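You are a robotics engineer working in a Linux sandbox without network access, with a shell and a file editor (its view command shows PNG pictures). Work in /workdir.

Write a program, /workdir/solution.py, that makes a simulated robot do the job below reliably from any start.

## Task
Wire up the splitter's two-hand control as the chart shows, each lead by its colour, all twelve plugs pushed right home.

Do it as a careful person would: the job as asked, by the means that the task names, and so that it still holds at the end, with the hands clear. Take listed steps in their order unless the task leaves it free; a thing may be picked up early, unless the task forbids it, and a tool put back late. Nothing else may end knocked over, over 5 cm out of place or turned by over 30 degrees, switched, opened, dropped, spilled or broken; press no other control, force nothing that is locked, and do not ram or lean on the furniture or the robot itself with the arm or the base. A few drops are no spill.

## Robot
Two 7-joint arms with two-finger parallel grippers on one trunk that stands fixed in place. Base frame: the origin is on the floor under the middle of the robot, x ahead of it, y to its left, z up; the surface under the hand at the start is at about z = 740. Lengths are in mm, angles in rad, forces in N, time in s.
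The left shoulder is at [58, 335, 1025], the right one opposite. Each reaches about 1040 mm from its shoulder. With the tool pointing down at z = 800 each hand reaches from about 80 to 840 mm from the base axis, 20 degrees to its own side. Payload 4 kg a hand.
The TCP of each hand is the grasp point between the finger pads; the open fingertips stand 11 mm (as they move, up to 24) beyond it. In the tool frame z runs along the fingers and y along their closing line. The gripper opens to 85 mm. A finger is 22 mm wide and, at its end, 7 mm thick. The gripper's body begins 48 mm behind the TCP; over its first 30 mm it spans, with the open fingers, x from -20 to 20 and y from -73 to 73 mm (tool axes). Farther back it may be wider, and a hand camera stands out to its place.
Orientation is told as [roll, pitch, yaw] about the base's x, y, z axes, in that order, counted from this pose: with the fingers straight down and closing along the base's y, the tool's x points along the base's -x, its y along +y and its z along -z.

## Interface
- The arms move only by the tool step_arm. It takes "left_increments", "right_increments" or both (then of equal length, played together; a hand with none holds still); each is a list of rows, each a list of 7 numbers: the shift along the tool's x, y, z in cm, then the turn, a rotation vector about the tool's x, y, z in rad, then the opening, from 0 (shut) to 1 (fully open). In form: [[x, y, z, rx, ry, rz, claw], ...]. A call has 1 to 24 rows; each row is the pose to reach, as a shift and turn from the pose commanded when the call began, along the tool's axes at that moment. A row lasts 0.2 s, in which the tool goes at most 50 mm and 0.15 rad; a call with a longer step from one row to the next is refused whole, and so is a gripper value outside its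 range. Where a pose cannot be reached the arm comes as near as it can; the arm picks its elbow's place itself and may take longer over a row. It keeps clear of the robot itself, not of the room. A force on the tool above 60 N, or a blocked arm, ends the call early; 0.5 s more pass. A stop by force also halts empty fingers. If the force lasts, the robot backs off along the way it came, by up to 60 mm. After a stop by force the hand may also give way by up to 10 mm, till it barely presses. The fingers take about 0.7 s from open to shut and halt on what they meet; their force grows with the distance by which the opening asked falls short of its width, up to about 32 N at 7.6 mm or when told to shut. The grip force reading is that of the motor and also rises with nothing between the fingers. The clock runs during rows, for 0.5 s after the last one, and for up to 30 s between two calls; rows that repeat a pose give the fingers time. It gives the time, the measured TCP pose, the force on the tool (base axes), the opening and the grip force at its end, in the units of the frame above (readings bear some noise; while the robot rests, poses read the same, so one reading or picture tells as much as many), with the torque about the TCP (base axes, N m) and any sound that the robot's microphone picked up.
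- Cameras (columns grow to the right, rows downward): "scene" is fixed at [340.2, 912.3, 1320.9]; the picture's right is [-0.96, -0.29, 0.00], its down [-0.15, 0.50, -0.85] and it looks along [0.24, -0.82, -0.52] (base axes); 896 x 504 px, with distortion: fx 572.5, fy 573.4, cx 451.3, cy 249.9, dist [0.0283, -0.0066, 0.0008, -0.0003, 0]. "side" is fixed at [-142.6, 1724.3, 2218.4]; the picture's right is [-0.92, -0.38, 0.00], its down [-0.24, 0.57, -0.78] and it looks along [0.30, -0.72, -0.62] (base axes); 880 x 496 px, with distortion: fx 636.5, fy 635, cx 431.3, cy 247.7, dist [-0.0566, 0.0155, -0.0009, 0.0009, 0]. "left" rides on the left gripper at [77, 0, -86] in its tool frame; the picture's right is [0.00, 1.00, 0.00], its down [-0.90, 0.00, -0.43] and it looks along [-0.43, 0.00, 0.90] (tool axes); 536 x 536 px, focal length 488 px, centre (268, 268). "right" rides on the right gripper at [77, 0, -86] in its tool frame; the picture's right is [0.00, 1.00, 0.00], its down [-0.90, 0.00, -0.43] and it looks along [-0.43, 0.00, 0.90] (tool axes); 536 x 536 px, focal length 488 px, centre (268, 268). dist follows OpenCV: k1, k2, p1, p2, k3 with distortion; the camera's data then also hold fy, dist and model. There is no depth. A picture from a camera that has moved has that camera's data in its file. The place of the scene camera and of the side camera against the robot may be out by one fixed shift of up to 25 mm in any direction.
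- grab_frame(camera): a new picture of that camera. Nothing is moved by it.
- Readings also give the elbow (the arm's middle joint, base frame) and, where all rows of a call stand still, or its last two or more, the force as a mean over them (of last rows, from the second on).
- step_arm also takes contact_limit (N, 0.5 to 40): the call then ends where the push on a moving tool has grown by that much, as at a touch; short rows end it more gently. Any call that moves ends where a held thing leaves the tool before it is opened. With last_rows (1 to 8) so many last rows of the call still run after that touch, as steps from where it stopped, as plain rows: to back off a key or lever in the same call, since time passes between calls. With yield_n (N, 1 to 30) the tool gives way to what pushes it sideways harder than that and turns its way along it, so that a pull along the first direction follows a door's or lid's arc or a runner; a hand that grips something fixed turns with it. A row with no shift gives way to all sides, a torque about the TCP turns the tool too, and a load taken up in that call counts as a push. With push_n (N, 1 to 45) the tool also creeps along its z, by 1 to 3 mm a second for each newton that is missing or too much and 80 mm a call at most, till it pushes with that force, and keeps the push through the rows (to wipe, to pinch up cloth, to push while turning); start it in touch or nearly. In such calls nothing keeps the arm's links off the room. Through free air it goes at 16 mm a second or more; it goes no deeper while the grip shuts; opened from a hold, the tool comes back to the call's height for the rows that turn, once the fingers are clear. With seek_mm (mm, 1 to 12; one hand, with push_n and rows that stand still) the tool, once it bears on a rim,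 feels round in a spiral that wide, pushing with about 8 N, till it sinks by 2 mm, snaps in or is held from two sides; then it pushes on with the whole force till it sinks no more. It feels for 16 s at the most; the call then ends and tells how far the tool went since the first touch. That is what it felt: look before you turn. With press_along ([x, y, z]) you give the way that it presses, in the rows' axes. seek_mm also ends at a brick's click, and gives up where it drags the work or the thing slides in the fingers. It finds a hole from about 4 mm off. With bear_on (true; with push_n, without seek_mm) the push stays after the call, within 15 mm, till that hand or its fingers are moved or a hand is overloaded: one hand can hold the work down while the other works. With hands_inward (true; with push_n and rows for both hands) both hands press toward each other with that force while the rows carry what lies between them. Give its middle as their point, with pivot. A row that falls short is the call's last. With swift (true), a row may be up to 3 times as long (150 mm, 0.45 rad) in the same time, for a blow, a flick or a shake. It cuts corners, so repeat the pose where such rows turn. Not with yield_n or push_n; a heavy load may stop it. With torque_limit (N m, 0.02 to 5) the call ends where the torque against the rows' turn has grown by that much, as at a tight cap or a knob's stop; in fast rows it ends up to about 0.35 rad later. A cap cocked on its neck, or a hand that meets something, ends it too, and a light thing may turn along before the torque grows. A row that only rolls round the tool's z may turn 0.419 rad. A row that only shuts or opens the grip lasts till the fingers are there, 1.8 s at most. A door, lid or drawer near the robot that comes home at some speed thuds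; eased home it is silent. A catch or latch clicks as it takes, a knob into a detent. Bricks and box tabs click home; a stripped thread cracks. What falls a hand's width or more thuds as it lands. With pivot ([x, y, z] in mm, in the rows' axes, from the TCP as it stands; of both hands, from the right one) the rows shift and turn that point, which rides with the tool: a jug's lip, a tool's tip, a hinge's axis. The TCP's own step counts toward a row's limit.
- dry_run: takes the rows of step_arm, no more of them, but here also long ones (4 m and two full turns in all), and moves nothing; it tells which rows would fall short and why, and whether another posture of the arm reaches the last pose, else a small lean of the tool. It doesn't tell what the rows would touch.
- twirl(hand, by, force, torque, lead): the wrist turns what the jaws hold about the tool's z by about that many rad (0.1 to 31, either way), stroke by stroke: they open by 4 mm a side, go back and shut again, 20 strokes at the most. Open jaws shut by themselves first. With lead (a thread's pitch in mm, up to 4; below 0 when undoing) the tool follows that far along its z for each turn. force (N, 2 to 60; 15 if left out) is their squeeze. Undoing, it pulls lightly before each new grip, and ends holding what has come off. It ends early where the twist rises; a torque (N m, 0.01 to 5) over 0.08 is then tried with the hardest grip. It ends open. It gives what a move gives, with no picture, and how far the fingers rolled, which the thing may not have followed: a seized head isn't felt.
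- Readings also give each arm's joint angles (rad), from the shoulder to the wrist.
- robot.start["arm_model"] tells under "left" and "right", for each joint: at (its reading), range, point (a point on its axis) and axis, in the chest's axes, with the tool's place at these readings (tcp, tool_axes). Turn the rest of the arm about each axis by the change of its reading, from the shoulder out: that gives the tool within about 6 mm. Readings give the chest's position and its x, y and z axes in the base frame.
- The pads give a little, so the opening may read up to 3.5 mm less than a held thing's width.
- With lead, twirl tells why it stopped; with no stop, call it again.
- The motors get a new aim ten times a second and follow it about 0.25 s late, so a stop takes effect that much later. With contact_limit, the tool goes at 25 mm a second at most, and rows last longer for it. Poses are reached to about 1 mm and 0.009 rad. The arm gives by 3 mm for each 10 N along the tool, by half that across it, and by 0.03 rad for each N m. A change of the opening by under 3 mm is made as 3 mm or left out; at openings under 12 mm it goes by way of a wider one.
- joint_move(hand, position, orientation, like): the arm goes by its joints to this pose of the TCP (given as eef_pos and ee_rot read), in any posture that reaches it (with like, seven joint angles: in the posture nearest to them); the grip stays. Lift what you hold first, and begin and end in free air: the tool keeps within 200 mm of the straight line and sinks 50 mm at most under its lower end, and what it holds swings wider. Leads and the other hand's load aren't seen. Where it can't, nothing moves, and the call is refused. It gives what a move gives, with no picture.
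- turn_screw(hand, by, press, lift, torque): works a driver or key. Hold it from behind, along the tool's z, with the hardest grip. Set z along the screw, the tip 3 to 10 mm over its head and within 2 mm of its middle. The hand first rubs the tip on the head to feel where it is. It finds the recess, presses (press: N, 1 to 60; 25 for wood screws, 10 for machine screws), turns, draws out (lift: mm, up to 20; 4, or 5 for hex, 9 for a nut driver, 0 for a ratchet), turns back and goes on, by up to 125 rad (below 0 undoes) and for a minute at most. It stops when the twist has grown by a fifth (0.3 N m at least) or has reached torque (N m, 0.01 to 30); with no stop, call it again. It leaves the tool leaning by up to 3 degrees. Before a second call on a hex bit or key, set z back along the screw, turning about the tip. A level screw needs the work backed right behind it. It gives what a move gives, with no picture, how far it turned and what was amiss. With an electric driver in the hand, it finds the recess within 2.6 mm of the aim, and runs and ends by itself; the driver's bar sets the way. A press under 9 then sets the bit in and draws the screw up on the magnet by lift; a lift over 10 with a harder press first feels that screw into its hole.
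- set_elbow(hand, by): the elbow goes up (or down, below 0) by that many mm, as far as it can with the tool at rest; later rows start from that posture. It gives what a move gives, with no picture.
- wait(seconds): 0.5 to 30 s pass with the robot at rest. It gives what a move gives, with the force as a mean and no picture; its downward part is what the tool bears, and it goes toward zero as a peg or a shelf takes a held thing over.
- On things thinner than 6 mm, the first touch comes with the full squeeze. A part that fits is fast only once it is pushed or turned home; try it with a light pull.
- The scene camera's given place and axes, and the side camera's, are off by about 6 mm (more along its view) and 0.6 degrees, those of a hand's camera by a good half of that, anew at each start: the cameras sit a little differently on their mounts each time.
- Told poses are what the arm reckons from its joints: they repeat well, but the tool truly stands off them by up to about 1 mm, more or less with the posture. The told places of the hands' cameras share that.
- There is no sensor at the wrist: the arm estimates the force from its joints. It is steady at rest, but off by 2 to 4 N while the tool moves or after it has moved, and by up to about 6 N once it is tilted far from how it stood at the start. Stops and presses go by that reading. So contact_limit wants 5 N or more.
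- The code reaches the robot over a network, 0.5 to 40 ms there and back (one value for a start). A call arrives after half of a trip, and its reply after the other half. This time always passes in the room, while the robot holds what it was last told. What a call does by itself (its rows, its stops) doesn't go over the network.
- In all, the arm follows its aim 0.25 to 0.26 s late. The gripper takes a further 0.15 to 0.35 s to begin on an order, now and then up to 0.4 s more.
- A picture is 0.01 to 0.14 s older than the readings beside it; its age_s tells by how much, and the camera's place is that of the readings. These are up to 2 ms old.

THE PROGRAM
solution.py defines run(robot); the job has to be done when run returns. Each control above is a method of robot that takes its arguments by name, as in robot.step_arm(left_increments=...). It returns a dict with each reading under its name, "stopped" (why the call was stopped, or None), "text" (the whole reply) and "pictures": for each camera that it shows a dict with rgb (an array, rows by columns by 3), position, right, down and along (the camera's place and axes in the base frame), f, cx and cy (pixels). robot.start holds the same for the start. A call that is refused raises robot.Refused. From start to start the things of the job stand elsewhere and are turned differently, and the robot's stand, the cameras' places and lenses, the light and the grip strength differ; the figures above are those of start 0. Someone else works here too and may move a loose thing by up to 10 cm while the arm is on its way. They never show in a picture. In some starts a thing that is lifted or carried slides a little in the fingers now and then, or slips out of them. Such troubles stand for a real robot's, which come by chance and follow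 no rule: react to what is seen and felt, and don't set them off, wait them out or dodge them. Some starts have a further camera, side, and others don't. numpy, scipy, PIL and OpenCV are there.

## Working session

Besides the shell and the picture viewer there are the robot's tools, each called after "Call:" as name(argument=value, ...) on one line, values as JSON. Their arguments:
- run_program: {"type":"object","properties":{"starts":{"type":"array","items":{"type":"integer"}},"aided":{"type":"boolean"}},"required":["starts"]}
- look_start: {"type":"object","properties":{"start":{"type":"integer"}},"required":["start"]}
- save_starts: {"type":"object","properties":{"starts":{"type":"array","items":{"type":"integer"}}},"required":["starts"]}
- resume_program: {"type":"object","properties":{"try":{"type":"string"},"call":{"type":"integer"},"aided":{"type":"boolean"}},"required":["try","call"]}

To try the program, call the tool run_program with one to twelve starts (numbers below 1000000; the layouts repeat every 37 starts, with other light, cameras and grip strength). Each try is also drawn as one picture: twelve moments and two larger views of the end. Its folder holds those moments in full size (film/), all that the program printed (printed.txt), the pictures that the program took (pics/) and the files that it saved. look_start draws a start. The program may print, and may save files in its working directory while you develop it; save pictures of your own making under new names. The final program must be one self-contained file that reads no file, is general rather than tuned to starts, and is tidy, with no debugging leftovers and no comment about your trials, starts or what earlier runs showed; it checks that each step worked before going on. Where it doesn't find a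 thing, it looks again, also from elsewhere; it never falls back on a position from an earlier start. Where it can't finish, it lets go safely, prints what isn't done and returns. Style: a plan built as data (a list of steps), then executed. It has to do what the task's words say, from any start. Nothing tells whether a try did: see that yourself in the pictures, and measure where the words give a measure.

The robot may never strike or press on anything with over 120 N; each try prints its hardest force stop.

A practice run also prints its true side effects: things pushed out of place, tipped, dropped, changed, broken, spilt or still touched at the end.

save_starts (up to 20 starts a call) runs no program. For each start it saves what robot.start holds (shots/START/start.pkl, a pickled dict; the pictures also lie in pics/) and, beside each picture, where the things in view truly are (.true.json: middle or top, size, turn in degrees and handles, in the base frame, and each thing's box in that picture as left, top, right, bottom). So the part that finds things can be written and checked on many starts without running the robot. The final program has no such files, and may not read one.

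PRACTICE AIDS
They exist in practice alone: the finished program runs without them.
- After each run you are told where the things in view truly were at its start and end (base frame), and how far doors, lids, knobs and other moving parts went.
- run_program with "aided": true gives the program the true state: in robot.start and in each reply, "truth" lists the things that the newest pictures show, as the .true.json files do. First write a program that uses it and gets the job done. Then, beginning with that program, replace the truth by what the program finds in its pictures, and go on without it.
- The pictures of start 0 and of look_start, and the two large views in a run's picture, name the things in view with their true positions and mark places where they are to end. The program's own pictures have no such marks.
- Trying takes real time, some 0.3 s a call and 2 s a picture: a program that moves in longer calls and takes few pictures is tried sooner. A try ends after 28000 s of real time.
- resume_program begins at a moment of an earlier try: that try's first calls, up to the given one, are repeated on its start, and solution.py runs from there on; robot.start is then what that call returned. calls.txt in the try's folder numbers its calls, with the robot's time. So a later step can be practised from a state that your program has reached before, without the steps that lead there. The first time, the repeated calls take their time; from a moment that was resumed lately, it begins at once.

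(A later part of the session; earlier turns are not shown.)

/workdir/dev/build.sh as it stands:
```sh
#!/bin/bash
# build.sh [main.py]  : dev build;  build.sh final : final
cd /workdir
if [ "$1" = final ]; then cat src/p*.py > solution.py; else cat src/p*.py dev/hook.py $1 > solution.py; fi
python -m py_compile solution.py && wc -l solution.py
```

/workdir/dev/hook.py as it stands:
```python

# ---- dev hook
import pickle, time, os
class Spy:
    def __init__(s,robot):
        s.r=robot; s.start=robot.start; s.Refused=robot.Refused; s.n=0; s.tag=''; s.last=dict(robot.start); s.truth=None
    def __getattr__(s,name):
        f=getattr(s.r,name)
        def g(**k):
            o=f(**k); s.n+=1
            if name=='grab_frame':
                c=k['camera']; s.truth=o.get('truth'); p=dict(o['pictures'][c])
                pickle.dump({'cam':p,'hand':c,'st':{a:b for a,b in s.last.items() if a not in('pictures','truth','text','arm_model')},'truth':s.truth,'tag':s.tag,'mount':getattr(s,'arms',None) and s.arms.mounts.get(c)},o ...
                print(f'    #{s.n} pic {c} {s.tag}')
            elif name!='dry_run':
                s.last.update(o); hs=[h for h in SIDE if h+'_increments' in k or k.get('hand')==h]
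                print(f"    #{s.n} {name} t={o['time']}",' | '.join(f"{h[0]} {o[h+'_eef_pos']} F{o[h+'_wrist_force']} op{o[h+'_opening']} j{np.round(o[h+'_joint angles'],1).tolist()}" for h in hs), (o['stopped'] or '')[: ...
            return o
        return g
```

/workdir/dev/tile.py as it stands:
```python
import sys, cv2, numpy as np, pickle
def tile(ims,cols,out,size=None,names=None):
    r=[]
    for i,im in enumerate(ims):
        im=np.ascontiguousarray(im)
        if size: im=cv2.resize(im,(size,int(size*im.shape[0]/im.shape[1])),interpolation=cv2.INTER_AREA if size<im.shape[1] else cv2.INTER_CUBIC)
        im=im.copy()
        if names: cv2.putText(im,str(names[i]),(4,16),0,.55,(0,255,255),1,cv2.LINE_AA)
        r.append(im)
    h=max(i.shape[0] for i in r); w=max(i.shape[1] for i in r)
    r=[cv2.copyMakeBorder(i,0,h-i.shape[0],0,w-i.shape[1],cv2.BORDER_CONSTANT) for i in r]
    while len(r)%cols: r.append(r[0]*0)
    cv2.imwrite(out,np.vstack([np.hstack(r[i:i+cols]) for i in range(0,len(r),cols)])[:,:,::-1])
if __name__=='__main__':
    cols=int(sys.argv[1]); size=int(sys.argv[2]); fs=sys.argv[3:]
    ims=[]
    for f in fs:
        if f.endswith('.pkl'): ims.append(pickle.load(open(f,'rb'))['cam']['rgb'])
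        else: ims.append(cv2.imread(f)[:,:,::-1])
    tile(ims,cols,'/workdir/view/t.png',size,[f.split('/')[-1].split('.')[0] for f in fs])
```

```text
truly, at the end (base frame, mm): green lead middle [615.0, 396.0, 743.0]; green plug middle [489.0, 415.0, 747.0], turned -91.0 degrees; green plug middle [489.0, 381.0, 747.0], turned -91.0 degrees; yellow lead middle [698.0, -440.0, 743.0]; yellow plug middle [577.0, -399.0, 747.0], turned -101.0 degrees; yellow plug middle [571.0, -432.0, 747.0], turned -101.0 degrees; white lead middle [533.0, 312.0, 743.0]; white plug middle [411.0, 340.0, 747.0], turned -102.0 degrees; white plug middle [404.0, 307.0, 747.0], turned -102.0 degrees; red lead middle [515.0, -234.0, 743.0]; red plug middle [406.0, -169.0, 747.0], turned -113.0 degrees; red plug middle [392.0, -200.0, 747.0], turned -113.0 degrees; orange lead middle [656.0, 579.0, 743.0]; orange plug middle [531.0, 554.0, 747.0], turned -71.0 degrees; orange plug middle [542.0, 522.0, 747.0], turned -71.0 degrees; blue lead middle [516.0, -312.0, 743.0]
    #1 joint_move t=2.3 l [469.7, 159.6, 1059.5] F[-0.9, 0.6, -0.9] op85.1 j[-0.3, 0.7, -1.4, 1.4, 0.7, 1.6, 2.1]  
    #2 joint_move t=6.0 r [469.8, -159.6, 1059.9] F[-0.9, 2.1, -1.3] op85.1 j[-0.3, 0.7, -1.4, 1.4, 0.7, 1.6, 2.1]  
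    #3 pic left home
    #4 pic right home
board [528.  48. 740.   0.] 0.4964785575866699
    #5 step_arm t=8.9 l [519.9, 140.9, 1150.6] F[-0.5, -0.9, -2.4] op85.1 j[-0.8, 0.4, -1.8, 1.8, 1.1, 1.0, 2.0] | r [520.2, -140.3, 1150.0] F[-0.6, -0.3, -1.3] op85.1 j[-0.8, 0.4, -1.8, 1.8, 1.1, 1.0, 2.0]  
    #6 pic left chart
    #7 pic right chart
    #8 step_arm t=10.8 l [508.1, 198.2, 930.4] F[-0.6, 0.0, -0.3] op85.1 j[-0.6, 0.7, -1.4, 2.1, 1.3, 0.9, 2.0] | r [508.1, -102.1, 929.6] F[-0.5, 0.3, 0.4] op85.1 j[-0.3, 0.7, -1.3, 1.9, 1.3, 0.9, 1.8]  
    #9 pic left c1
    #10 pic right c1
    #11 step_arm t=12.6 l [528.7, 198.3, 910.8] F[-1.0, 0.5, -0.7] op85.1 j[-0.7, 1.0, -1.5, 1.9, 1.1, 1.0, 2.8] | r [528.7, -102.8, 910.5] F[-0.5, -0.2, 1.1] op85.1 j[-0.4, 0.9, -1.4, 1.8, 1.2, 1.0, 2.6]  
    #12 pic left c2
    #13 pic right c2
    #14 step_arm t=14.9 l [469.9, 280.4, 1060.2] F[-1.4, -0.8, -0.9] op85.1 j[-0.7, 0.6, -1.5, 1.5, 0.7, 1.6, 2.4] | r [469.5, -279.9, 1060.1] F[-1.9, 0.5, -0.9] op85.1 j[-0.7, 0.7, -1.5, 1.5, 0.6, 1.6, 2.4]  
    #15 pic left mid
    #16 pic right mid
    #17 step_arm t=17.1 l [468.9, 430.4, 1100.8] F[-1.2, -2.5, 0.2] op85.1 j[-1.0, 0.7, -1.6, 1.4, 0.7, 1.7, 2.7] | r [469.7, -429.3, 1099.2] F[-0.1, -0.2, 0.1] op85.1 j[-1.0, 0.7, -1.6, 1.4, 0.7, 1.7, 2.7]  
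    #18 pic left side
    #19 pic right side

start 8: the program ran to its end; ended at 16 s after 19 calls; force stops 0; side effects: none; picture: runs/010_start8/film.png
truly, at the start (base frame, mm): green lead middle [576.0, 399.0, 744.0]; green plug middle [450.0, 418.0, 747.0], turned -90.0 degrees; green plug middle [450.0, 384.0, 747.0], turned -90.0 degrees; yellow lead middle [624.0, -337.0, 743.0]; yellow plug middle [498.0, -361.0, 747.0], turned -72.0 degrees; yellow plug middle [509.0, -393.0, 747.0], turned -72.0 degrees; white lead middle [601.0, 349.0, 744.0]; white plug middle [481.0, 334.0, 747.0], turned -73.0 degrees; white plug middle [478.0, 300.0, 747.0], turned -74.0 degrees; red lead middle [676.0, -200.0, 743.0]; red plug middle [549.0, -224.0, 747.0], turned -55.0 degrees; red plug middle [568.0, -252.0, 747.0], turned -55.0 degrees; orange lead middle [547.0, 557.0, 743.0]; orange plug middle [422.0, 531.0, 747.0], turned -71.0 degrees; orange plug middle [433.0, 499.0, 747.0], turned -71.0 degrees; blue lead middle [508.0, -310.0, 743.0]
truly, at the end (base frame, mm): green lead middle [576.0, 399.0, 744.0]; green plug middle [450.0, 418.0, 747.0], turned -90.0 degrees; green plug middle [450.0, 384.0, 747.0], turned -90.0 degrees; yellow lead middle [624.0, -337.0, 743.0]; yellow plug middle [498.0, -361.0, 747.0], turned -72.0 degrees; yellow plug middle [509.0, -393.0, 747.0], turned -72.0 degrees; white lead middle [601.0, 349.0, 744.0]; white plug middle [481.0, 334.0, 747.0], turned -73.0 degrees; white plug middle [478.0, 300.0, 747.0], turned -74.0 degrees; red lead middle [676.0, -200.0, 743.0]; red plug middle [549.0, -224.0, 747.0], turned -55.0 degrees; red plug middle [568.0, -252.0, 747.0], turned -55.0 degrees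; orange lead middle [547.0, 557.0, 743.0]; orange plug middle [422.0, 531.0, 747.0], turned -71.0 degrees; orange plug middle [433.0, 499.0, 747.0], turned -71.0 degrees; blue lead middle [508.0, -310.0, 743.0]
    #1 joint_move t=2.4 l [469.9, 160.1, 1059.8] F[1.0, 0.9, 1.2] op85.3 j[-0.3, 0.7, -1.4, 1.4, 0.7, 1.6, 2.1]  
    #2 joint_move t=5.0 r [470.4, -160.0, 1059.9] F[-1.0, -0.4, 1.1] op85.3 j[-0.3, 0.7, -1.4, 1.4, 0.7, 1.6, 2.1]  
    #3 pic left home
    #4 pic right home
board [528.  52. 740.   0.] 0.7269437313079834
    #5 step_arm t=8.0 l [519.6, 140.5, 1150.5] F[-0.7, 0.4, -1.4] op85.3 j[-0.8, 0.4, -1.8, 1.8, 1.1, 1.0, 2.0] | r [518.9, -139.7, 1150.4] F[-0.4, -0.8, -0.7] op85.3 j[-0.8, 0.4, -1.8, 1.8, 1.1, 1.0, 2.0]  
    #6 pic left chart
    #7 pic right chart
    #8 step_arm t=9.9 l [508.2, 201.8, 930.1] F[-0.3, 0.2, -0.9] op85.3 j[-0.6, 0.7, -1.4, 2.1, 1.3, 0.9, 2.0] | r [507.4, -98.3, 929.7] F[1.6, -0.7, 2.1] op85.3 j[-0.3, 0.7, -1.3, 1.9, 1.3, 0.9, 1.8]  
    #9 pic left c1
    #10 pic right c1
    #11 step_arm t=11.7 l [528.9, 201.6, 910.2] F[-1.2, 1.3, -1.0] op85.3 j[-0.7, 1.0, -1.5, 1.9, 1.2, 1.0, 2.8] | r [528.1, -97.6, 910.5] F[0.8, -0.4, 2.2] op85.3 j[-0.4, 0.9, -1.4, 1.8, 1.2, 1.0, 2.6]  
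    #12 pic left c2
    #13 pic right c2
    #14 step_arm t=14.1 l [470.1, 279.4, 1059.9] F[0.4, 0.3, 0.9] op85.3 j[-0.7, 0.6, -1.5, 1.5, 0.6, 1.6, 2.4] | r [469.5, -280.5, 1060.1] F[-0.4, 0.8, -0.4] op85.3 j[-0.7, 0.6, -1.5, 1.5, 0.6, 1.6, 2.4]  
    #15 pic left mid
    #16 pic right mid
    #17 step_arm t=15.5 l [469.7, 430.7, 1099.5] F[-0.6, -1.4, -0.4] op85.3 j[-1.0, 0.7, -1.6, 1.4, 0.7, 1.7, 2.7] | r [469.9, -430.8, 1100.8] F[-0.9, 1.3, 1.0] op85.3 j[-1.0, 0.7, -1.6, 1.4, 0.7, 1.7, 2.7]  
    #18 pic left side
    #19 pic right side

start 11: the program ran to its end; ended at 30 s after 19 calls; force stops 0; side effects: none; picture: runs/010_start11/film.png
truly, at the start (base frame, mm): green lead middle [657.0, 417.0, 743.0]; green plug middle [537.0, 460.0, 747.0], turned -102.0 degrees; green plug middle [530.0, 427.0, 747.0], turned -102.0 degrees; yellow lead middle [640.0, -356.0, 743.0]; yellow plug middle [514.0, -340.0, 747.0], turned -90.0 degrees; yellow plug middle [514.0, -374.0, 747.0], turned -90.0 degrees; white lead middle [538.0, 396.0, 743.0]; white plug middle [411.0, 393.0, 747.0], turned -56.0 degrees; white plug middle [429.0, 364.0, 747.0], turned -56.0 degrees; red lead middle [561.0, -232.0, 743.0]; red plug middle [454.0, -162.0, 747.0], turned -115.0 degrees; red plug middle [440.0, -193.0, 747.0], turned -115.0 degrees; orange lead middle [577.0, 530.0, 743.0]; orange plug middle [467.0, 595.0, 747.0], turned -113.0 degrees; orange plug middle [454.0, 563.0, 747.0], turned -113.0 degrees; blue lead middle [522.0, -321.0, 746.0]
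truly, at the end (base frame, mm): green lead middle [657.0, 417.0, 743.0]; green plug middle [537.0, 460.0, 747.0], turned -102.0 degrees; green plug middle [530.0, 427.0, 747.0], turned -102.0 degrees; yellow lead middle [640.0, -356.0, 743.0]; yellow plug middle [514.0, -340.0, 747.0], turned -90.0 degrees; yellow plug middle [514.0, -374.0, 747.0], turned -90.0 degrees; white lead middle [538.0, 396.0, 743.0]; white plug middle [411.0, 393.0, 747.0], turned -56.0 degrees; white plug middle [429.0, 364.0, 747.0], turned -56.0 degrees; red lead middle [561.0, -232.0, 743.0]; red plug middle [454.0, -162.0, 747.0], turned -115.0 degrees; red plug middle [440.0, -193.0, 747.0], turned -115.0 degrees; orange lead middle [577.0, 530.0, 743.0]; orange plug middle [467.0, 595.0, 747.0], turned -113.0 degrees; orange plug middle [454.0, 563.0, 747.0], turned -113.0 degrees; blue lead middle [522.0, -321.0, 746.0]
    #1 joint_move t=15.2 l [469.7, 159.8, 1060.2] F[0.9, 0.6, 0.5] op85.1 j[-0.3, 0.7, -1.4, 1.4, 0.7, 1.6, 2.1]  
    #2 joint_move t=19.2 r [470.2, -160.3, 1059.7] F[1.5, 0.2, 0.8] op85.1 j[-0.3, 0.7, -1.4, 1.4, 0.7, 1.6, 2.1]  
    #3 pic left home
    #4 pic right home
board [532.  96. 740.   0.] 0.5352399349212646
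    #5 step_arm t=22.1 l [519.9, 140.0, 1150.2] F[-1.0, -0.7, 0.8] op85.1 j[-0.8, 0.4, -1.8, 1.8, 1.1, 1.0, 2.0] | r [519.8, -139.8, 1150.2] F[1.8, -0.4, -0.8] op85.1 j[-0.8, 0.4, -1.8, 1.8, 1.1, 1.0, 2.0]  
    #6 pic left chart
    #7 pic right chart
    #8 step_arm t=24.1 l [512.2, 245.8, 929.5] F[-0.4, 0.6, 0.9] op85.1 j[-0.8, 0.8, -1.5, 2.1, 1.3, 0.9, 2.1] | r [511.7, -52.9, 929.6] F[2.5, 0.4, 0.2] op85.1 j[-0.1, 0.7, -1.2, 1.8, 1.2, 1.0, 1.8]  
    #9 pic left c1
    #10 pic right c1
    #11 step_arm t=25.9 l [532.2, 245.6, 910.3] F[0.5, 1.1, -0.1] op85.1 j[-0.8, 1.0, -1.6, 1.9, 1.1, 1.1, 2.9] | r [531.4, -53.6, 909.9] F[1.1, 1.0, 0.5] op85.1 j[-0.3, 0.9, -1.4, 1.7, 1.2, 1.0, 2.5]  
    #12 pic left c2
    #13 pic right c2
    #14 step_arm t=28.2 l [470.5, 280.0, 1060.2] F[0.2, -1.0, -3.7] op85.1 j[-0.7, 0.7, -1.5, 1.5, 0.7, 1.6, 2.4] | r [469.4, -280.1, 1060.4] F[0.6, 1.0, 0.1] op85.1 j[-0.7, 0.7, -1.5, 1.5, 0.6, 1.6, 2.4]  
    #15 pic left mid
    #16 pic right mid
    #17 step_arm t=30.3 l [469.8, 430.0, 1100.0] F[-1.6, -0.6, -0.7] op85.1 j[-1.0, 0.7, -1.6, 1.4, 0.7, 1.7, 2.7] | r [470.0, -428.9, 1100.1] F[2.0, 0.2, 0.0] op85.1 j[-1.0, 0.7, -1.6, 1.3, 0.7, 1.7, 2.7]  
    #18 pic left side
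    #19 pic right side

start 15: the program ran to its end; ended at 16 s after 19 calls; force stops 0; side effects: none; picture: runs/010_start15/film.png
truly, at the start (base frame, mm): green lead middle [738.0, 308.0, 743.0]; green plug middle [613.0, 332.0, 747.0], turned -93.0 degrees; green plug middle [611.0, 298.0, 747.0], turned -93.0 degrees; yellow lead middle [617.0, -587.0, 743.0]; yellow plug middle [521.0, -502.0, 747.0], turned -124.0 degrees; yellow plug middle [502.0, -531.0, 747.0], turned -124.0 degrees; white lead middle [736.0, 202.0, 743.0]; white plug middle [618.0, 241.0, 747.0], turned -107.0 degrees; white plug middle [608.0, 208.0, 747.0], turned -107.0 degrees; red lead middle [458.0, -334.0, 745.0]; red plug middle [458.0, -224.0, 747.0], turned -62.0 degrees; red plug middle [355.0, -312.0, 714.0], turned -42.0 degrees; orange lead middle [658.0, 403.0, 743.0]; orange plug middle [535.0, 434.0, 747.0], turned -97.0 degrees; orange plug middle [531.0, 401.0, 747.0], turned -97.0 degrees; blue lead middle [578.0, -378.0, 743.0]
truly, at the end (base frame, mm): green lead middle [738.0, 308.0, 743.0]; green plug middle [613.0, 332.0, 747.0], turned -93.0 degrees; green plug middle [611.0, 298.0, 747.0], turned -93.0 degrees; yellow lead middle [617.0, -587.0, 743.0]; yellow plug middle [521.0, -502.0, 747.0], turned -124.0 degrees; yellow plug middle [502.0, -531.0, 747.0], turned -124.0 degrees; white lead middle [736.0, 202.0, 743.0]; white plug middle [618.0, 241.0, 747.0], turned -107.0 degrees; white plug middle [608.0, 208.0, 747.0], turned -107.0 degrees; red lead middle [458.0, -334.0, 745.0]; red plug middle [458.0, -224.0, 747.0], turned -62.0 degrees; red plug middle [355.0, -312.0, 714.0], turned -42.0 degrees; orange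 lead middle [658.0, 403.0, 743.0]; orange plug middle [535.0, 434.0, 747.0], turned -97.0 degrees; orange plug middle [531.0, 401.0, 747.0], turned -97.0 degrees; blue lead middle [578.0, -378.0, 743.0]
    #1 joint_move t=2.9 l [470.0, 159.8, 1060.0] F[-0.5, -0.3, 0.2] op85.2 j[-0.3, 0.7, -1.4, 1.4, 0.7, 1.6, 2.1]  
    #2 joint_move t=5.5 r [470.3, -159.4, 1060.4] F[0.8, 1.5, -1.1] op85.2 j[-0.3, 0.7, -1.4, 1.4, 0.7, 1.6, 2.1]  
    #3 pic left home
    #4 pic right home
board [576. -54. 740.   0.] 0.5600893497467041
    #5 step_arm t=8.5 l [519.4, 140.7, 1150.0] F[0.0, -1.0, -0.9] op85.2 j[-0.8, 0.4, -1.8, 1.8, 1.1, 1.0, 2.0] | r [519.3, -140.4, 1149.6] F[-0.6, 0.2, -1.1] op85.2 j[-0.8, 0.4, -1.8, 1.8, 1.1, 1.0, 2.0]  
    #6 pic left chart
    #7 pic right chart
    #8 step_arm t=10.4 l [556.6, 96.1, 929.8] F[-0.1, -0.3, 0.8] op85.2 j[-0.2, 0.8, -1.2, 1.8, 1.3, 1.0, 1.9] | r [556.3, -205.1, 929.5] F[0.1, 0.0, -0.3] op85.2 j[-0.6, 0.8, -1.4, 1.9, 1.3, 0.9, 2.1]  
    #9 pic left c1
    #10 pic right c1
    #11 step_arm t=12.3 l [576.1, 96.6, 909.9] F[-0.6, -0.6, -1.0] op85.2 j[-0.3, 1.0, -1.4, 1.6, 1.2, 1.0, 2.7] | r [576.8, -205.4, 909.8] F[0.1, -0.7, -0.8] op85.2 j[-0.6, 1.0, -1.5, 1.7, 1.1, 1.1, 2.9]  
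    #12 pic left c2
    #13 pic right c2
    #14 step_arm t=14.7 l [469.3, 280.4, 1059.9] F[-0.1, 0.5, -1.0] op85.2 j[-0.7, 0.7, -1.5, 1.5, 0.7, 1.6, 2.4] | r [469.4, -280.6, 1059.6] F[0.8, 0.7, -2.0] op85.2 j[-0.7, 0.6, -1.5, 1.5, 0.6, 1.6, 2.4]  
    #15 pic left mid
    #16 pic right mid
    #17 step_arm t=16.3 l [469.0, 430.5, 1100.1] F[0.6, 0.5, -1.3] op85.2 j[-1.0, 0.7, -1.6, 1.4, 0.7, 1.7, 2.7] | r [469.5, -431.0, 1100.5] F[0.1, 2.5, -1.7] op85.2 j[-1.0, 0.7, -1.6, 1.4, 0.7, 1.7, 2.7]  
    #18 pic left side
    #19 pic right side

start 18: the program ran to its end; ended at 15 s after 19 calls; force stops 0; side effects: none; picture: runs/010_start18/film.png
truly, at the start (base frame, mm): green lead middle [655.0, 367.0, 744.0]; green plug middle [528.0, 361.0, 747.0], turned -83.0 degrees; green plug middle [532.0, 341.0, 747.0], turned -84.0 degrees; yellow lead middle [648.0, -560.0, 743.0]; yellow plug middle [555.0, -473.0, 747.0], turned -126.0 degrees; yellow plug middle [536.0, -501.0, 747.0], turned -126.0 degrees; white lead middle [523.0, 252.0, 744.0]; white plug middle [400.0, 260.0, 747.0], turned -95.0 degrees; white plug middle [397.0, 226.0, 747.0], turned -95.0 degrees; red lead middle [505.0, -259.0, 743.0]; red plug middle [384.0, -218.0, 747.0], turned -82.0 degrees; red plug middle [389.0, -252.0, 747.0], turned -82.0 degrees; orange lead middle [588.0, 404.0, 743.0]; orange plug middle [463.0, 426.0, 747.0], turned -93.0 degrees; orange plug middle [462.0, 392.0, 747.0], turned -93.0 degrees; blue lead middle [694.0, -334.0, 743.0]
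truly, at the end (base frame, mm): green lead middle [655.0, 367.0, 744.0]; green plug middle [528.0, 361.0, 747.0], turned -83.0 degrees; green plug middle [532.0, 341.0, 747.0], turned -84.0 degrees; yellow lead middle [648.0, -560.0, 743.0]; yellow plug middle [555.0, -473.0, 747.0], turned -126.0 degrees; yellow plug middle [536.0, -501.0, 747.0], turned -126.0 degrees; white lead middle [523.0, 252.0, 744.0]; white plug middle [400.0, 260.0, 747.0], turned -95.0 degrees; white plug middle [397.0, 226.0, 747.0], turned -95.0 degrees; red lead middle [505.0, -259.0, 743.0]; red plug middle [384.0, -218.0, 747.0], turned -82.0 degrees; red plug middle [389.0, -252.0, 747.0], turned -82.0 degrees; orange lead middle [588.0, 404.0, 743.0]; orange plug middle [463.0, 426.0, 747.0], turned -93.0 degrees; orange plug middle [462.0, 392.0, 747.0], turned -93.0 degrees; blue lead middle [694.0, -334.0, 743.0]
    #1 joint_move t=2.3 l [470.4, 159.8, 1060.0] F[0.7, 0.1, -1.8] op85.1 j[-0.3, 0.7, -1.4, 1.4, 0.7, 1.6, 2.1]  
    #2 joint_move t=4.4 r [470.1, -160.0, 1060.3] F[0.0, 1.2, 0.5] op85.1 j[-0.3, 0.7, -1.4, 1.4, 0.7, 1.6, 2.1]  
    #3 pic left home
    #4 pic right home
board [534.   2. 740.   0.] 0.6512765884399414
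    #5 step_arm t=7.4 l [519.2, 140.2, 1150.2] F[-1.4, -1.9, -1.7] op85.1 j[-0.8, 0.4, -1.8, 1.8, 1.1, 1.0, 2.0] | r [519.8, -140.1, 1149.9] F[-1.9, 0.9, 1.0] op85.1 j[-0.8, 0.4, -1.8, 1.8, 1.1, 1.0, 2.0]  
    #6 pic left chart
    #7 pic right chart
    #8 step_arm t=9.3 l [514.2, 151.6, 929.6] F[0.4, 0.3, 1.7] op85.1 j[-0.4, 0.7, -1.3, 2.0, 1.3, 0.9, 1.9] | r [513.7, -148.5, 929.7] F[-2.1, 0.4, 0.2] op85.1 j[-0.4, 0.7, -1.3, 2.0, 1.3, 0.9, 1.9]  
    #9 pic left c1
    #10 pic right c1
    #11 step_arm t=11.1 l [534.0, 152.0, 910.4] F[0.0, -0.6, -1.8] op85.1 j[-0.5, 1.0, -1.4, 1.8, 1.2, 1.0, 2.7] | r [534.1, -148.6, 910.0] F[-0.9, 0.1, 1.0] op85.1 j[-0.5, 1.0, -1.4, 1.8, 1.2, 1.0, 2.7]  
    #12 pic left c2
    #13 pic right c2
    #14 step_arm t=13.5 l [469.8, 279.9, 1060.7] F[-0.6, -1.9, 0.7] op85.1 j[-0.7, 0.7, -1.5, 1.5, 0.6, 1.6, 2.4] | r [469.3, -280.1, 1059.6] F[-0.5, 0.9, 0.2] op85.1 j[-0.7, 0.7, -1.5, 1.5, 0.6, 1.6, 2.4]  
    #15 pic left mid
    #16 pic right mid
    #17 step_arm t=15.1 l [469.9, 431.2, 1100.0] F[0.2, -1.2, -0.9] op85.1 j[-1.0, 0.7, -1.6, 1.4, 0.7, 1.7, 2.7] | r [468.8, -430.7, 1099.6] F[-1.6, -0.2, 0.3] op85.1 j[-1.0, 0.7, -1.6, 1.4, 0.7, 1.7, 2.7]  
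    #18 pic left side
    #19 pic right side

start 22: the program ran to its end; ended at 15 s after 19 calls; force stops 0; side effects: none; picture: runs/010_start22/film.png
truly, at the start (base frame, mm): green lead middle [649.0, 363.0, 743.0]; green plug middle [529.0, 404.0, 747.0], turned -101.0 degrees; green plug middle [522.0, 371.0, 747.0], turned -101.0 degrees; yellow lead middle [526.0, -433.0, 743.0]; yellow plug middle [414.0, -373.0, 747.0], turned -110.0 degrees; yellow plug middle [402.0, -405.0, 747.0], turned -110.0 degrees; white lead middle [559.0, 290.0, 754.0]; white plug middle [454.0, 334.0, 747.0], turned -128.0 degrees; white plug middle [433.0, 307.0, 747.0], turned -128.0 degrees; red lead middle [456.0, -210.0, 747.0]; red plug middle [413.0, -98.0, 747.0], turned -102.0 degrees; red plug middle [406.0, -131.0, 747.0], turned -102.0 degrees; orange lead middle [573.0, 568.0, 743.0]; orange plug middle [455.0, 519.0, 747.0], turned -60.0 degrees; orange plug middle [472.0, 490.0, 747.0], turned -60.0 degrees; blue lead middle [530.0, -228.0, 743.0]
truly, at the end (base frame, mm): green lead middle [649.0, 363.0, 743.0]; green plug middle [529.0, 404.0, 747.0], turned -101.0 degrees; green plug middle [522.0, 371.0, 747.0], turned -101.0 degrees; yellow lead middle [526.0, -433.0, 743.0]; yellow plug middle [414.0, -373.0, 747.0], turned -110.0 degrees; yellow plug middle [402.0, -405.0, 747.0], turned -110.0 degrees; white lead middle [559.0, 290.0, 754.0]; white plug middle [454.0, 334.0, 747.0], turned -128.0 degrees; white plug middle [433.0, 307.0, 747.0], turned -128.0 degrees; red lead middle [456.0, -210.0, 747.0]; red plug middle [413.0, -98.0, 747.0], turned -102.0 degrees; red plug middle [406.0, -131.0, 747.0],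 turned -102.0 degrees; orange lead middle [573.0, 568.0, 743.0]; orange plug middle [455.0, 519.0, 747.0], turned -60.0 degrees; orange plug middle [472.0, 490.0, 747.0], turned -60.0 degrees; blue lead middle [530.0, -228.0, 743.0]
    #1 joint_move t=1.9 l [469.6, 159.6, 1060.0] F[-0.2, 1.2, 3.3] op85.2 j[-0.3, 0.7, -1.4, 1.4, 0.7, 1.6, 2.1]  
    #2 joint_move t=4.7 r [469.9, -159.8, 1059.6] F[0.9, 1.4, -0.4] op85.2 j[-0.3, 0.7, -1.4, 1.4, 0.7, 1.6, 2.1]  
    #3 pic left home
    #4 pic right home
board [5.26000000e+02 4.80000000e+01 7.40000000e+02 1.74532925e-02] 0.7162826061248779
    #5 step_arm t=7.8 l [520.0, 140.4, 1150.0] F[-0.5, 0.1, 1.3] op85.2 j[-0.8, 0.4, -1.8, 1.8, 1.1, 1.0, 2.0] | r [520.1, -140.4, 1150.3] F[0.8, 0.0, 1.5] op85.2 j[-0.8, 0.4, -1.8, 1.8, 1.1, 1.0, 2.0]  
    #6 pic left chart
    #7 pic right chart
    #8 step_arm t=9.7 l [503.8, 197.8, 929.8] F[0.6, 0.5, 1.7] op85.2 j[-0.6, 0.7, -1.4, 2.1, 1.2, 0.9, 2.0] | r [508.3, -102.5, 930.6] F[0.6, 0.1, 0.6] op85.2 j[-0.3, 0.7, -1.3, 1.9, 1.2, 0.9, 1.8]  
    #9 pic left c1
    #10 pic right c1
    #11 step_arm t=11.5 l [523.8, 198.0, 909.8] F[1.7, 1.7, 3.1] op85.2 j[-0.7, 1.0, -1.5, 1.9, 1.2, 1.0, 2.7] | r [529.4, -102.0, 910.3] F[0.1, 0.3, -1.0] op85.2 j[-0.4, 0.9, -1.4, 1.8, 1.2, 1.0, 2.6]  
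    #12 pic left c2
    #13 pic right c2
    #14 step_arm t=13.9 l [469.9, 280.5, 1059.8] F[0.6, 0.0, -0.2] op85.2 j[-0.7, 0.7, -1.5, 1.5, 0.7, 1.6, 2.4] | r [470.1, -280.6, 1061.3] F[1.9, 0.2, -0.3] op85.2 j[-0.7, 0.6, -1.5, 1.5, 0.6, 1.6, 2.4]  
    #15 pic left mid
    #16 pic right mid
    #17 step_arm t=15.4 l [470.3, 431.0, 1099.7] F[1.2, 0.0, -0.4] op85.2 j[-1.0, 0.7, -1.6, 1.4, 0.7, 1.7, 2.7] | r [469.7, -430.4, 1100.5] F[0.5, 1.4, -0.2] op85.2 j[-1.0, 0.7, -1.6, 1.4, 0.7, 1.7, 2.7]  
    #18 pic left side
    #19 pic right side

start 26: the program ran to its end; ended at 15 s after 19 calls; force stops 0; side effects: none; picture: runs/010_start26/film.png
truly, at the start (base frame, mm): green lead middle [617.0, 366.0, 743.0]; green plug middle [491.0, 362.0, 747.0], turned -78.0 degrees; green plug middle [493.0, 335.0, 747.0], turned -79.0 degrees; yellow lead middle [571.0, -453.0, 743.0]; yellow plug middle [448.0, -420.0, 747.0], turned -98.0 degrees; yellow plug middle [444.0, -454.0, 747.0], turned -98.0 degrees; white lead middle [689.0, 330.0, 744.0]; white plug middle [571.0, 281.0, 747.0], turned -63.0 degrees; white plug middle [587.0, 257.0, 747.0], turned -62.0 degrees; red lead middle [721.0, -298.0, 744.0]; red plug middle [603.0, -248.0, 747.0], turned -107.0 degrees; red plug middle [599.0, -268.0, 747.0], turned -107.0 degrees; orange lead middle [601.0, 413.0, 748.0]; orange plug middle [484.0, 458.0, 748.0], turned 67.0 degrees; orange plug middle [477.0, 436.0, 747.0], turned 80.0 degrees; blue lead middle [746.0, -308.0, 746.0]
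truly, at the end (base frame, mm): green lead middle [617.0, 366.0, 743.0]; green plug middle [491.0, 362.0, 747.0], turned -78.0 degrees; green plug middle [493.0, 335.0, 747.0], turned -79.0 degrees; yellow lead middle [571.0, -453.0, 743.0]; yellow plug middle [448.0, -420.0, 747.0], turned -98.0 degrees; yellow plug middle [444.0, -454.0, 747.0], turned -98.0 degrees; white lead middle [689.0, 330.0, 744.0]; white plug middle [571.0, 281.0, 747.0], turned -63.0 degrees; white plug middle [587.0, 257.0, 747.0], turned -62.0 degrees; red lead middle [721.0, -298.0, 744.0]; red plug middle [603.0, -248.0, 747.0], turned -107.0 degrees; red plug middle [599.0, -268.0, 747.0], turned -107.0 degrees; orange lead middle [601.0, 413.0, 748.0]; orange plug middle [484.0, 458.0, 748.0], turned 67.0 degrees; orange plug middle [477.0, 436.0, 747.0], turned 80.0 degrees; blue lead middle [746.0, -308.0, 746.0]
    #1 joint_move t=1.5 l [470.3, 159.4, 1059.7] F[-0.9, 1.6, 1.6] op85.2 j[-0.3, 0.7, -1.4, 1.4, 0.7, 1.6, 2.1]  
    #2 joint_move t=3.1 r [470.0, -160.0, 1060.4] F[0.8, 0.0, 0.2] op85.2 j[-0.3, 0.7, -1.4, 1.4, 0.7, 1.6, 2.1]  
    #3 pic left home
    #4 pic right home
board [ 5.78000000e+02  2.00000000e+00  7.40000000e+02 -1.74532925e-02] 0.5475907325744629
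    #5 step_arm t=6.0 l [519.4, 140.7, 1150.5] F[2.0, 2.7, 0.7] op85.2 j[-0.8, 0.4, -1.8, 1.8, 1.1, 1.0, 2.0] | r [519.4, -139.3, 1149.6] F[-0.8, 0.3, -1.1] op85.2 j[-0.8, 0.4, -1.8, 1.8, 1.1, 1.0, 2.0]  
    #6 pic left chart
    #7 pic right chart
    #8 step_arm t=8.5 l [561.1, 152.9, 931.3] F[-1.2, 2.4, -0.3] op85.2 j[-0.4, 0.8, -1.3, 1.9, 1.3, 0.9, 2.0] | r [555.9, -147.7, 930.4] F[0.4, 0.7, -1.4] op85.2 j[-0.4, 0.8, -1.3, 1.9, 1.3, 0.9, 2.0]  
    #9 pic left c1
    #10 pic right c1
    #11 step_arm t=11.0 l [580.8, 152.2, 910.0] F[0.8, -1.1, -0.1] op85.2 j[-0.5, 1.0, -1.4, 1.7, 1.1, 1.1, 2.8] | r [576.2, -147.8, 910.4] F[0.5, -0.5, -2.1] op85.2 j[-0.5, 1.0, -1.4, 1.7, 1.2, 1.1, 2.8]  
    #12 pic left c2
    #13 pic right c2
    #14 step_arm t=13.3 l [469.6, 280.7, 1059.8] F[0.5, 1.0, 2.1] op85.2 j[-0.7, 0.6, -1.5, 1.5, 0.6, 1.6, 2.4] | r [469.8, -279.5, 1060.6] F[0.4, 1.3, 0.7] op85.2 j[-0.7, 0.6, -1.5, 1.5, 0.6, 1.6, 2.4]  
    #15 pic left mid
    #16 pic right mid
    #17 step_arm t=14.8 l [469.6, 430.8, 1099.8] F[0.8, 2.3, 2.8] op85.2 j[-1.0, 0.7, -1.6, 1.4, 0.7, 1.7, 2.7] | r [469.8, -430.3, 1100.4] F[0.7, -0.3, 0.1] op85.2 j[-1.0, 0.7, -1.6, 1.4, 0.7, 1.7, 2.7]  
    #18 pic left side
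    #19 pic right side

start 33: the program ran to its end; ended at 27 s after 19 calls; force stops 0; side effects: none; picture: runs/010_start33/film.png
truly, at the start (base frame, mm): green lead middle [705.0, 387.0, 743.0]; green plug middle [579.0, 412.0, 747.0], turned -93.0 degrees; green plug middle [577.0, 378.0, 747.0], turned -93.0 degrees; yellow lead middle [679.0, -439.0, 744.0]; yellow plug middle [556.0, -441.0, 748.0], turned -81.0 degrees; yellow plug middle [550.0, -458.0, 747.0], turned -85.0 degrees; white lead middle [584.0, 342.0, 743.0]; white plug middle [456.0, 325.0, 747.0], turned -60.0 degrees; white plug middle [473.0, 295.0, 747.0], turned -60.0 degrees; red lead middle [733.0, -262.0, 743.0]; red plug middle [623.0, -198.0, 747.0], turned -112.0 degrees; red plug middle [610.0, -229.0, 747.0], turned -112.0 degrees; orange lead middle [569.0, 438.0, 743.0]; orange plug middle [458.0, 482.0, 747.0], turned -120.0 degrees; orange plug middle [440.0, 453.0, 747.0], turned -120.0 degrees; blue lead middle [596.0, -377.0, 743.0]
truly, at the end (base frame, mm): green lead middle [705.0, 387.0, 743.0]; green plug middle [579.0, 412.0, 747.0], turned -93.0 degrees; green plug middle [577.0, 378.0, 747.0], turned -93.0 degrees; yellow lead middle [679.0, -439.0, 744.0]; yellow plug middle [556.0, -441.0, 748.0], turned -81.0 degrees; yellow plug middle [550.0, -458.0, 747.0], turned -85.0 degrees; white lead middle [584.0, 342.0, 743.0]; white plug middle [456.0, 325.0, 747.0], turned -60.0 degrees; white plug middle [473.0, 295.0, 747.0], turned -60.0 degrees; red lead middle [733.0, -262.0, 743.0]; red plug middle [623.0, -198.0, 747.0], turned -112.0 degrees; red plug middle [610.0, -229.0, 747.0], turned -112.0 degrees; orange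 lead middle [569.0, 438.0, 743.0]; orange plug middle [458.0, 482.0, 747.0], turned -120.0 degrees; orange plug middle [440.0, 453.0, 747.0], turned -120.0 degrees; blue lead middle [596.0, -377.0, 743.0]
    #1 joint_move t=14.5 l [469.4, 159.9, 1060.2] F[0.0, 0.7, 0.1] op85.2 j[-0.3, 0.7, -1.4, 1.4, 0.7, 1.6, 2.1]  
    #2 joint_move t=17.0 r [470.2, -160.1, 1060.0] F[-2.0, 1.5, -1.5] op85.2 j[-0.3, 0.7, -1.4, 1.4, 0.7, 1.6, 2.1]  
    #3 pic left home
    #4 pic right home
board [ 5.8000000e+02  5.2000000e+01  7.4000000e+02 -3.4906585e-02] 0.5161025524139404
    #5 step_arm t=19.9 l [520.4, 140.3, 1149.3] F[-0.1, -0.2, -1.0] op85.2 j[-0.8, 0.4, -1.8, 1.8, 1.1, 1.0, 2.0] | r [519.6, -139.4, 1150.2] F[-2.2, 1.2, -2.7] op85.2 j[-0.8, 0.4, -1.8, 1.8, 1.1, 1.0, 2.0]  
    #6 pic left chart
    #7 pic right chart
    #8 step_arm t=21.8 l [565.4, 202.3, 928.9] F[1.1, -0.9, 2.1] op85.2 j[-0.6, 0.8, -1.3, 1.9, 1.3, 0.9, 2.1] | r [555.3, -97.0, 929.6] F[1.3, -0.7, -0.3] op85.2 j[-0.2, 0.8, -1.2, 1.8, 1.2, 1.0, 1.9]  
    #9 pic left c1
    #10 pic right c1
    #11 step_arm t=23.5 l [585.6, 201.3, 909.7] F[1.2, 0.5, 1.6] op85.2 j[-0.6, 1.0, -1.5, 1.7, 1.1, 1.1, 2.9] | r [574.9, -97.9, 909.9] F[-1.4, 0.7, -0.6] op85.2 j[-0.3, 1.0, -1.4, 1.6, 1.2, 1.1, 2.7]  
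    #12 pic left c2
    #13 pic right c2
    #14 step_arm t=25.8 l [470.9, 280.2, 1060.2] F[0.3, 0.7, 0.4] op85.2 j[-0.7, 0.7, -1.5, 1.5, 0.6, 1.6, 2.4] | r [469.6, -280.1, 1060.7] F[-1.4, 0.5, -1.5] op85.2 j[-0.7, 0.6, -1.5, 1.5, 0.6, 1.6, 2.4]  
    #15 pic left mid
    #16 pic right mid
    #17 step_arm t=27.4 l [470.8, 430.7, 1099.6] F[0.5, -0.2, 2.8] op85.2 j[-1.0, 0.7, -1.6, 1.3, 0.7, 1.7, 2.7] | r [469.5, -429.9, 1100.8] F[-1.8, 3.0, -0.4] op85.2 j[-1.0, 0.7, -1.6, 1.4, 0.7, 1.7, 2.7]  
    #18 pic left side
    #19 pic right side

start 34: the program ran to its end; ended at 16 s after 19 calls; force stops 0; side effects: none; picture: runs/010_start34/film.png
truly, at the start (base frame, mm): green lead middle [637.0, 233.0, 744.0]; green plug middle [540.0, 312.0, 747.0], turned -123.0 degrees; green plug middle [530.0, 301.0, 747.0], turned -120.0 degrees; yellow lead middle [557.0, -446.0, 744.0]; yellow plug middle [447.0, -511.0, 747.0], turned -53.0 degrees; yellow plug middle [468.0, -538.0, 747.0], turned -52.0 degrees; white lead middle [593.0, 230.0, 745.0]; white plug middle [464.0, 230.0, 747.0], turned -87.0 degrees; white plug middle [471.0, 204.0, 747.0], turned -82.0 degrees; red lead middle [638.0, -378.0, 743.0]; red plug middle [528.0, -314.0, 747.0], turned -114.0 degrees; red plug middle [515.0, -345.0, 747.0], turned -113.0 degrees; orange lead middle [536.0, 360.0, 743.0]; orange plug middle [429.0, 429.0, 747.0], turned -115.0 degrees; orange plug middle [414.0, 398.0, 747.0], turned -115.0 degrees; blue lead middle [541.0, -328.0, 745.0]
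truly, at the end (base frame, mm): green lead middle [637.0, 233.0, 744.0]; green plug middle [540.0, 312.0, 747.0], turned -123.0 degrees; green plug middle [530.0, 301.0, 747.0], turned -120.0 degrees; yellow lead middle [557.0, -446.0, 744.0]; yellow plug middle [447.0, -511.0, 747.0], turned -53.0 degrees; yellow plug middle [468.0, -538.0, 747.0], turned -52.0 degrees; white lead middle [593.0, 230.0, 745.0]; white plug middle [464.0, 230.0, 747.0], turned -87.0 degrees; white plug middle [471.0, 204.0, 747.0], turned -82.0 degrees; red lead middle [638.0, -378.0, 743.0]; red plug middle [528.0, -314.0, 747.0], turned -114.0 degrees; red plug middle [515.0, -345.0, 747.0], turned -113.0 degrees; orange lead middle [536.0, 360.0, 743.0]; orange plug middle [429.0, 429.0, 747.0], turned -115.0 degrees; orange plug middle [414.0, 398.0, 747.0], turned -115.0 degrees; blue lead middle [541.0, -328.0, 745.0]
    #1 joint_move t=3.5 l [470.0, 159.7, 1060.1] F[1.1, 0.9, -1.9] op85.1 j[-0.3, 0.7, -1.4, 1.4, 0.7, 1.6, 2.1]  
    #2 joint_move t=5.7 r [469.9, -159.9, 1060.0] F[1.0, 0.4, 1.4] op85.1 j[-0.3, 0.7, -1.4, 1.4, 0.7, 1.6, 2.1]  
    #3 pic left home
    #4 pic right home
board [ 5.30000000e+02 -5.00000000e+01  7.40000000e+02  1.74532925e-02] 0.5128841400146484
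    #5 step_arm t=8.5 l [519.5, 140.5, 1150.6] F[-0.1, 0.7, -2.2] op85.1 j[-0.8, 0.4, -1.8, 1.8, 1.1, 1.0, 2.0] | r [519.9, -139.4, 1150.4] F[1.2, -1.7, 0.5] op85.1 j[-0.8, 0.4, -1.8, 1.8, 1.1, 1.0, 2.0]  
    #6 pic left chart
    #7 pic right chart
    #8 step_arm t=10.4 l [507.4, 100.3, 929.6] F[0.9, -3.6, -1.1] op85.1 j[-0.3, 0.7, -1.3, 1.9, 1.3, 0.9, 1.8] | r [512.6, -200.5, 929.5] F[0.9, 0.0, 0.3] op85.1 j[-0.6, 0.7, -1.4, 2.0, 1.3, 0.9, 2.0]  
    #9 pic left c1
    #10 pic right c1
    #11 step_arm t=12.2 l [528.1, 99.9, 909.2] F[-0.5, 1.3, 0.9] op85.1 j[-0.4, 0.9, -1.4, 1.8, 1.2, 1.0, 2.6] | r [533.5, -199.3, 910.2] F[0.6, 0.8, 0.7] op85.1 j[-0.7, 1.0, -1.5, 1.9, 1.2, 1.0, 2.8]  
    #12 pic left c2
    #13 pic right c2
    #14 step_arm t=14.6 l [470.1, 281.0, 1060.0] F[1.1, 1.3, -2.2] op85.1 j[-0.7, 0.6, -1.5, 1.5, 0.6, 1.6, 2.4] | r [469.8, -280.4, 1060.6] F[0.3, -0.3, 0.4] op85.1 j[-0.7, 0.7, -1.5, 1.5, 0.6, 1.6, 2.4]  
    #15 pic left mid
    #16 pic right mid
    #17 step_arm t=16.1 l [470.2, 430.9, 1099.8] F[0.2, -1.2, -2.1] op85.1 j[-1.0, 0.7, -1.6, 1.4, 0.7, 1.7, 2.7] | r [470.3, -430.6, 1099.9] F[1.9, -0.5, 0.3] op85.1 j[-1.0, 0.7, -1.6, 1.4, 0.7, 1.7, 2.7]  
    #18 pic left side
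    #19 pic right side
```

```bash
ls /workdir/runs
```

```text
003_start0
004_start0
005_start0
006_start0
007_start0
008_start0
009_start0
010_start1
010_start11
010_start15
010_start18
010_start2
010_start22
010_start26
010_start3
010_start33
010_start34
010_start5
010_start8
```

```bash
cd /workdir
python dev/tile.py 4 400 runs/010_start{2,26}/p00{03,04,06,07,09,12,15,18}*.pkl
```

```text
(no output)
```

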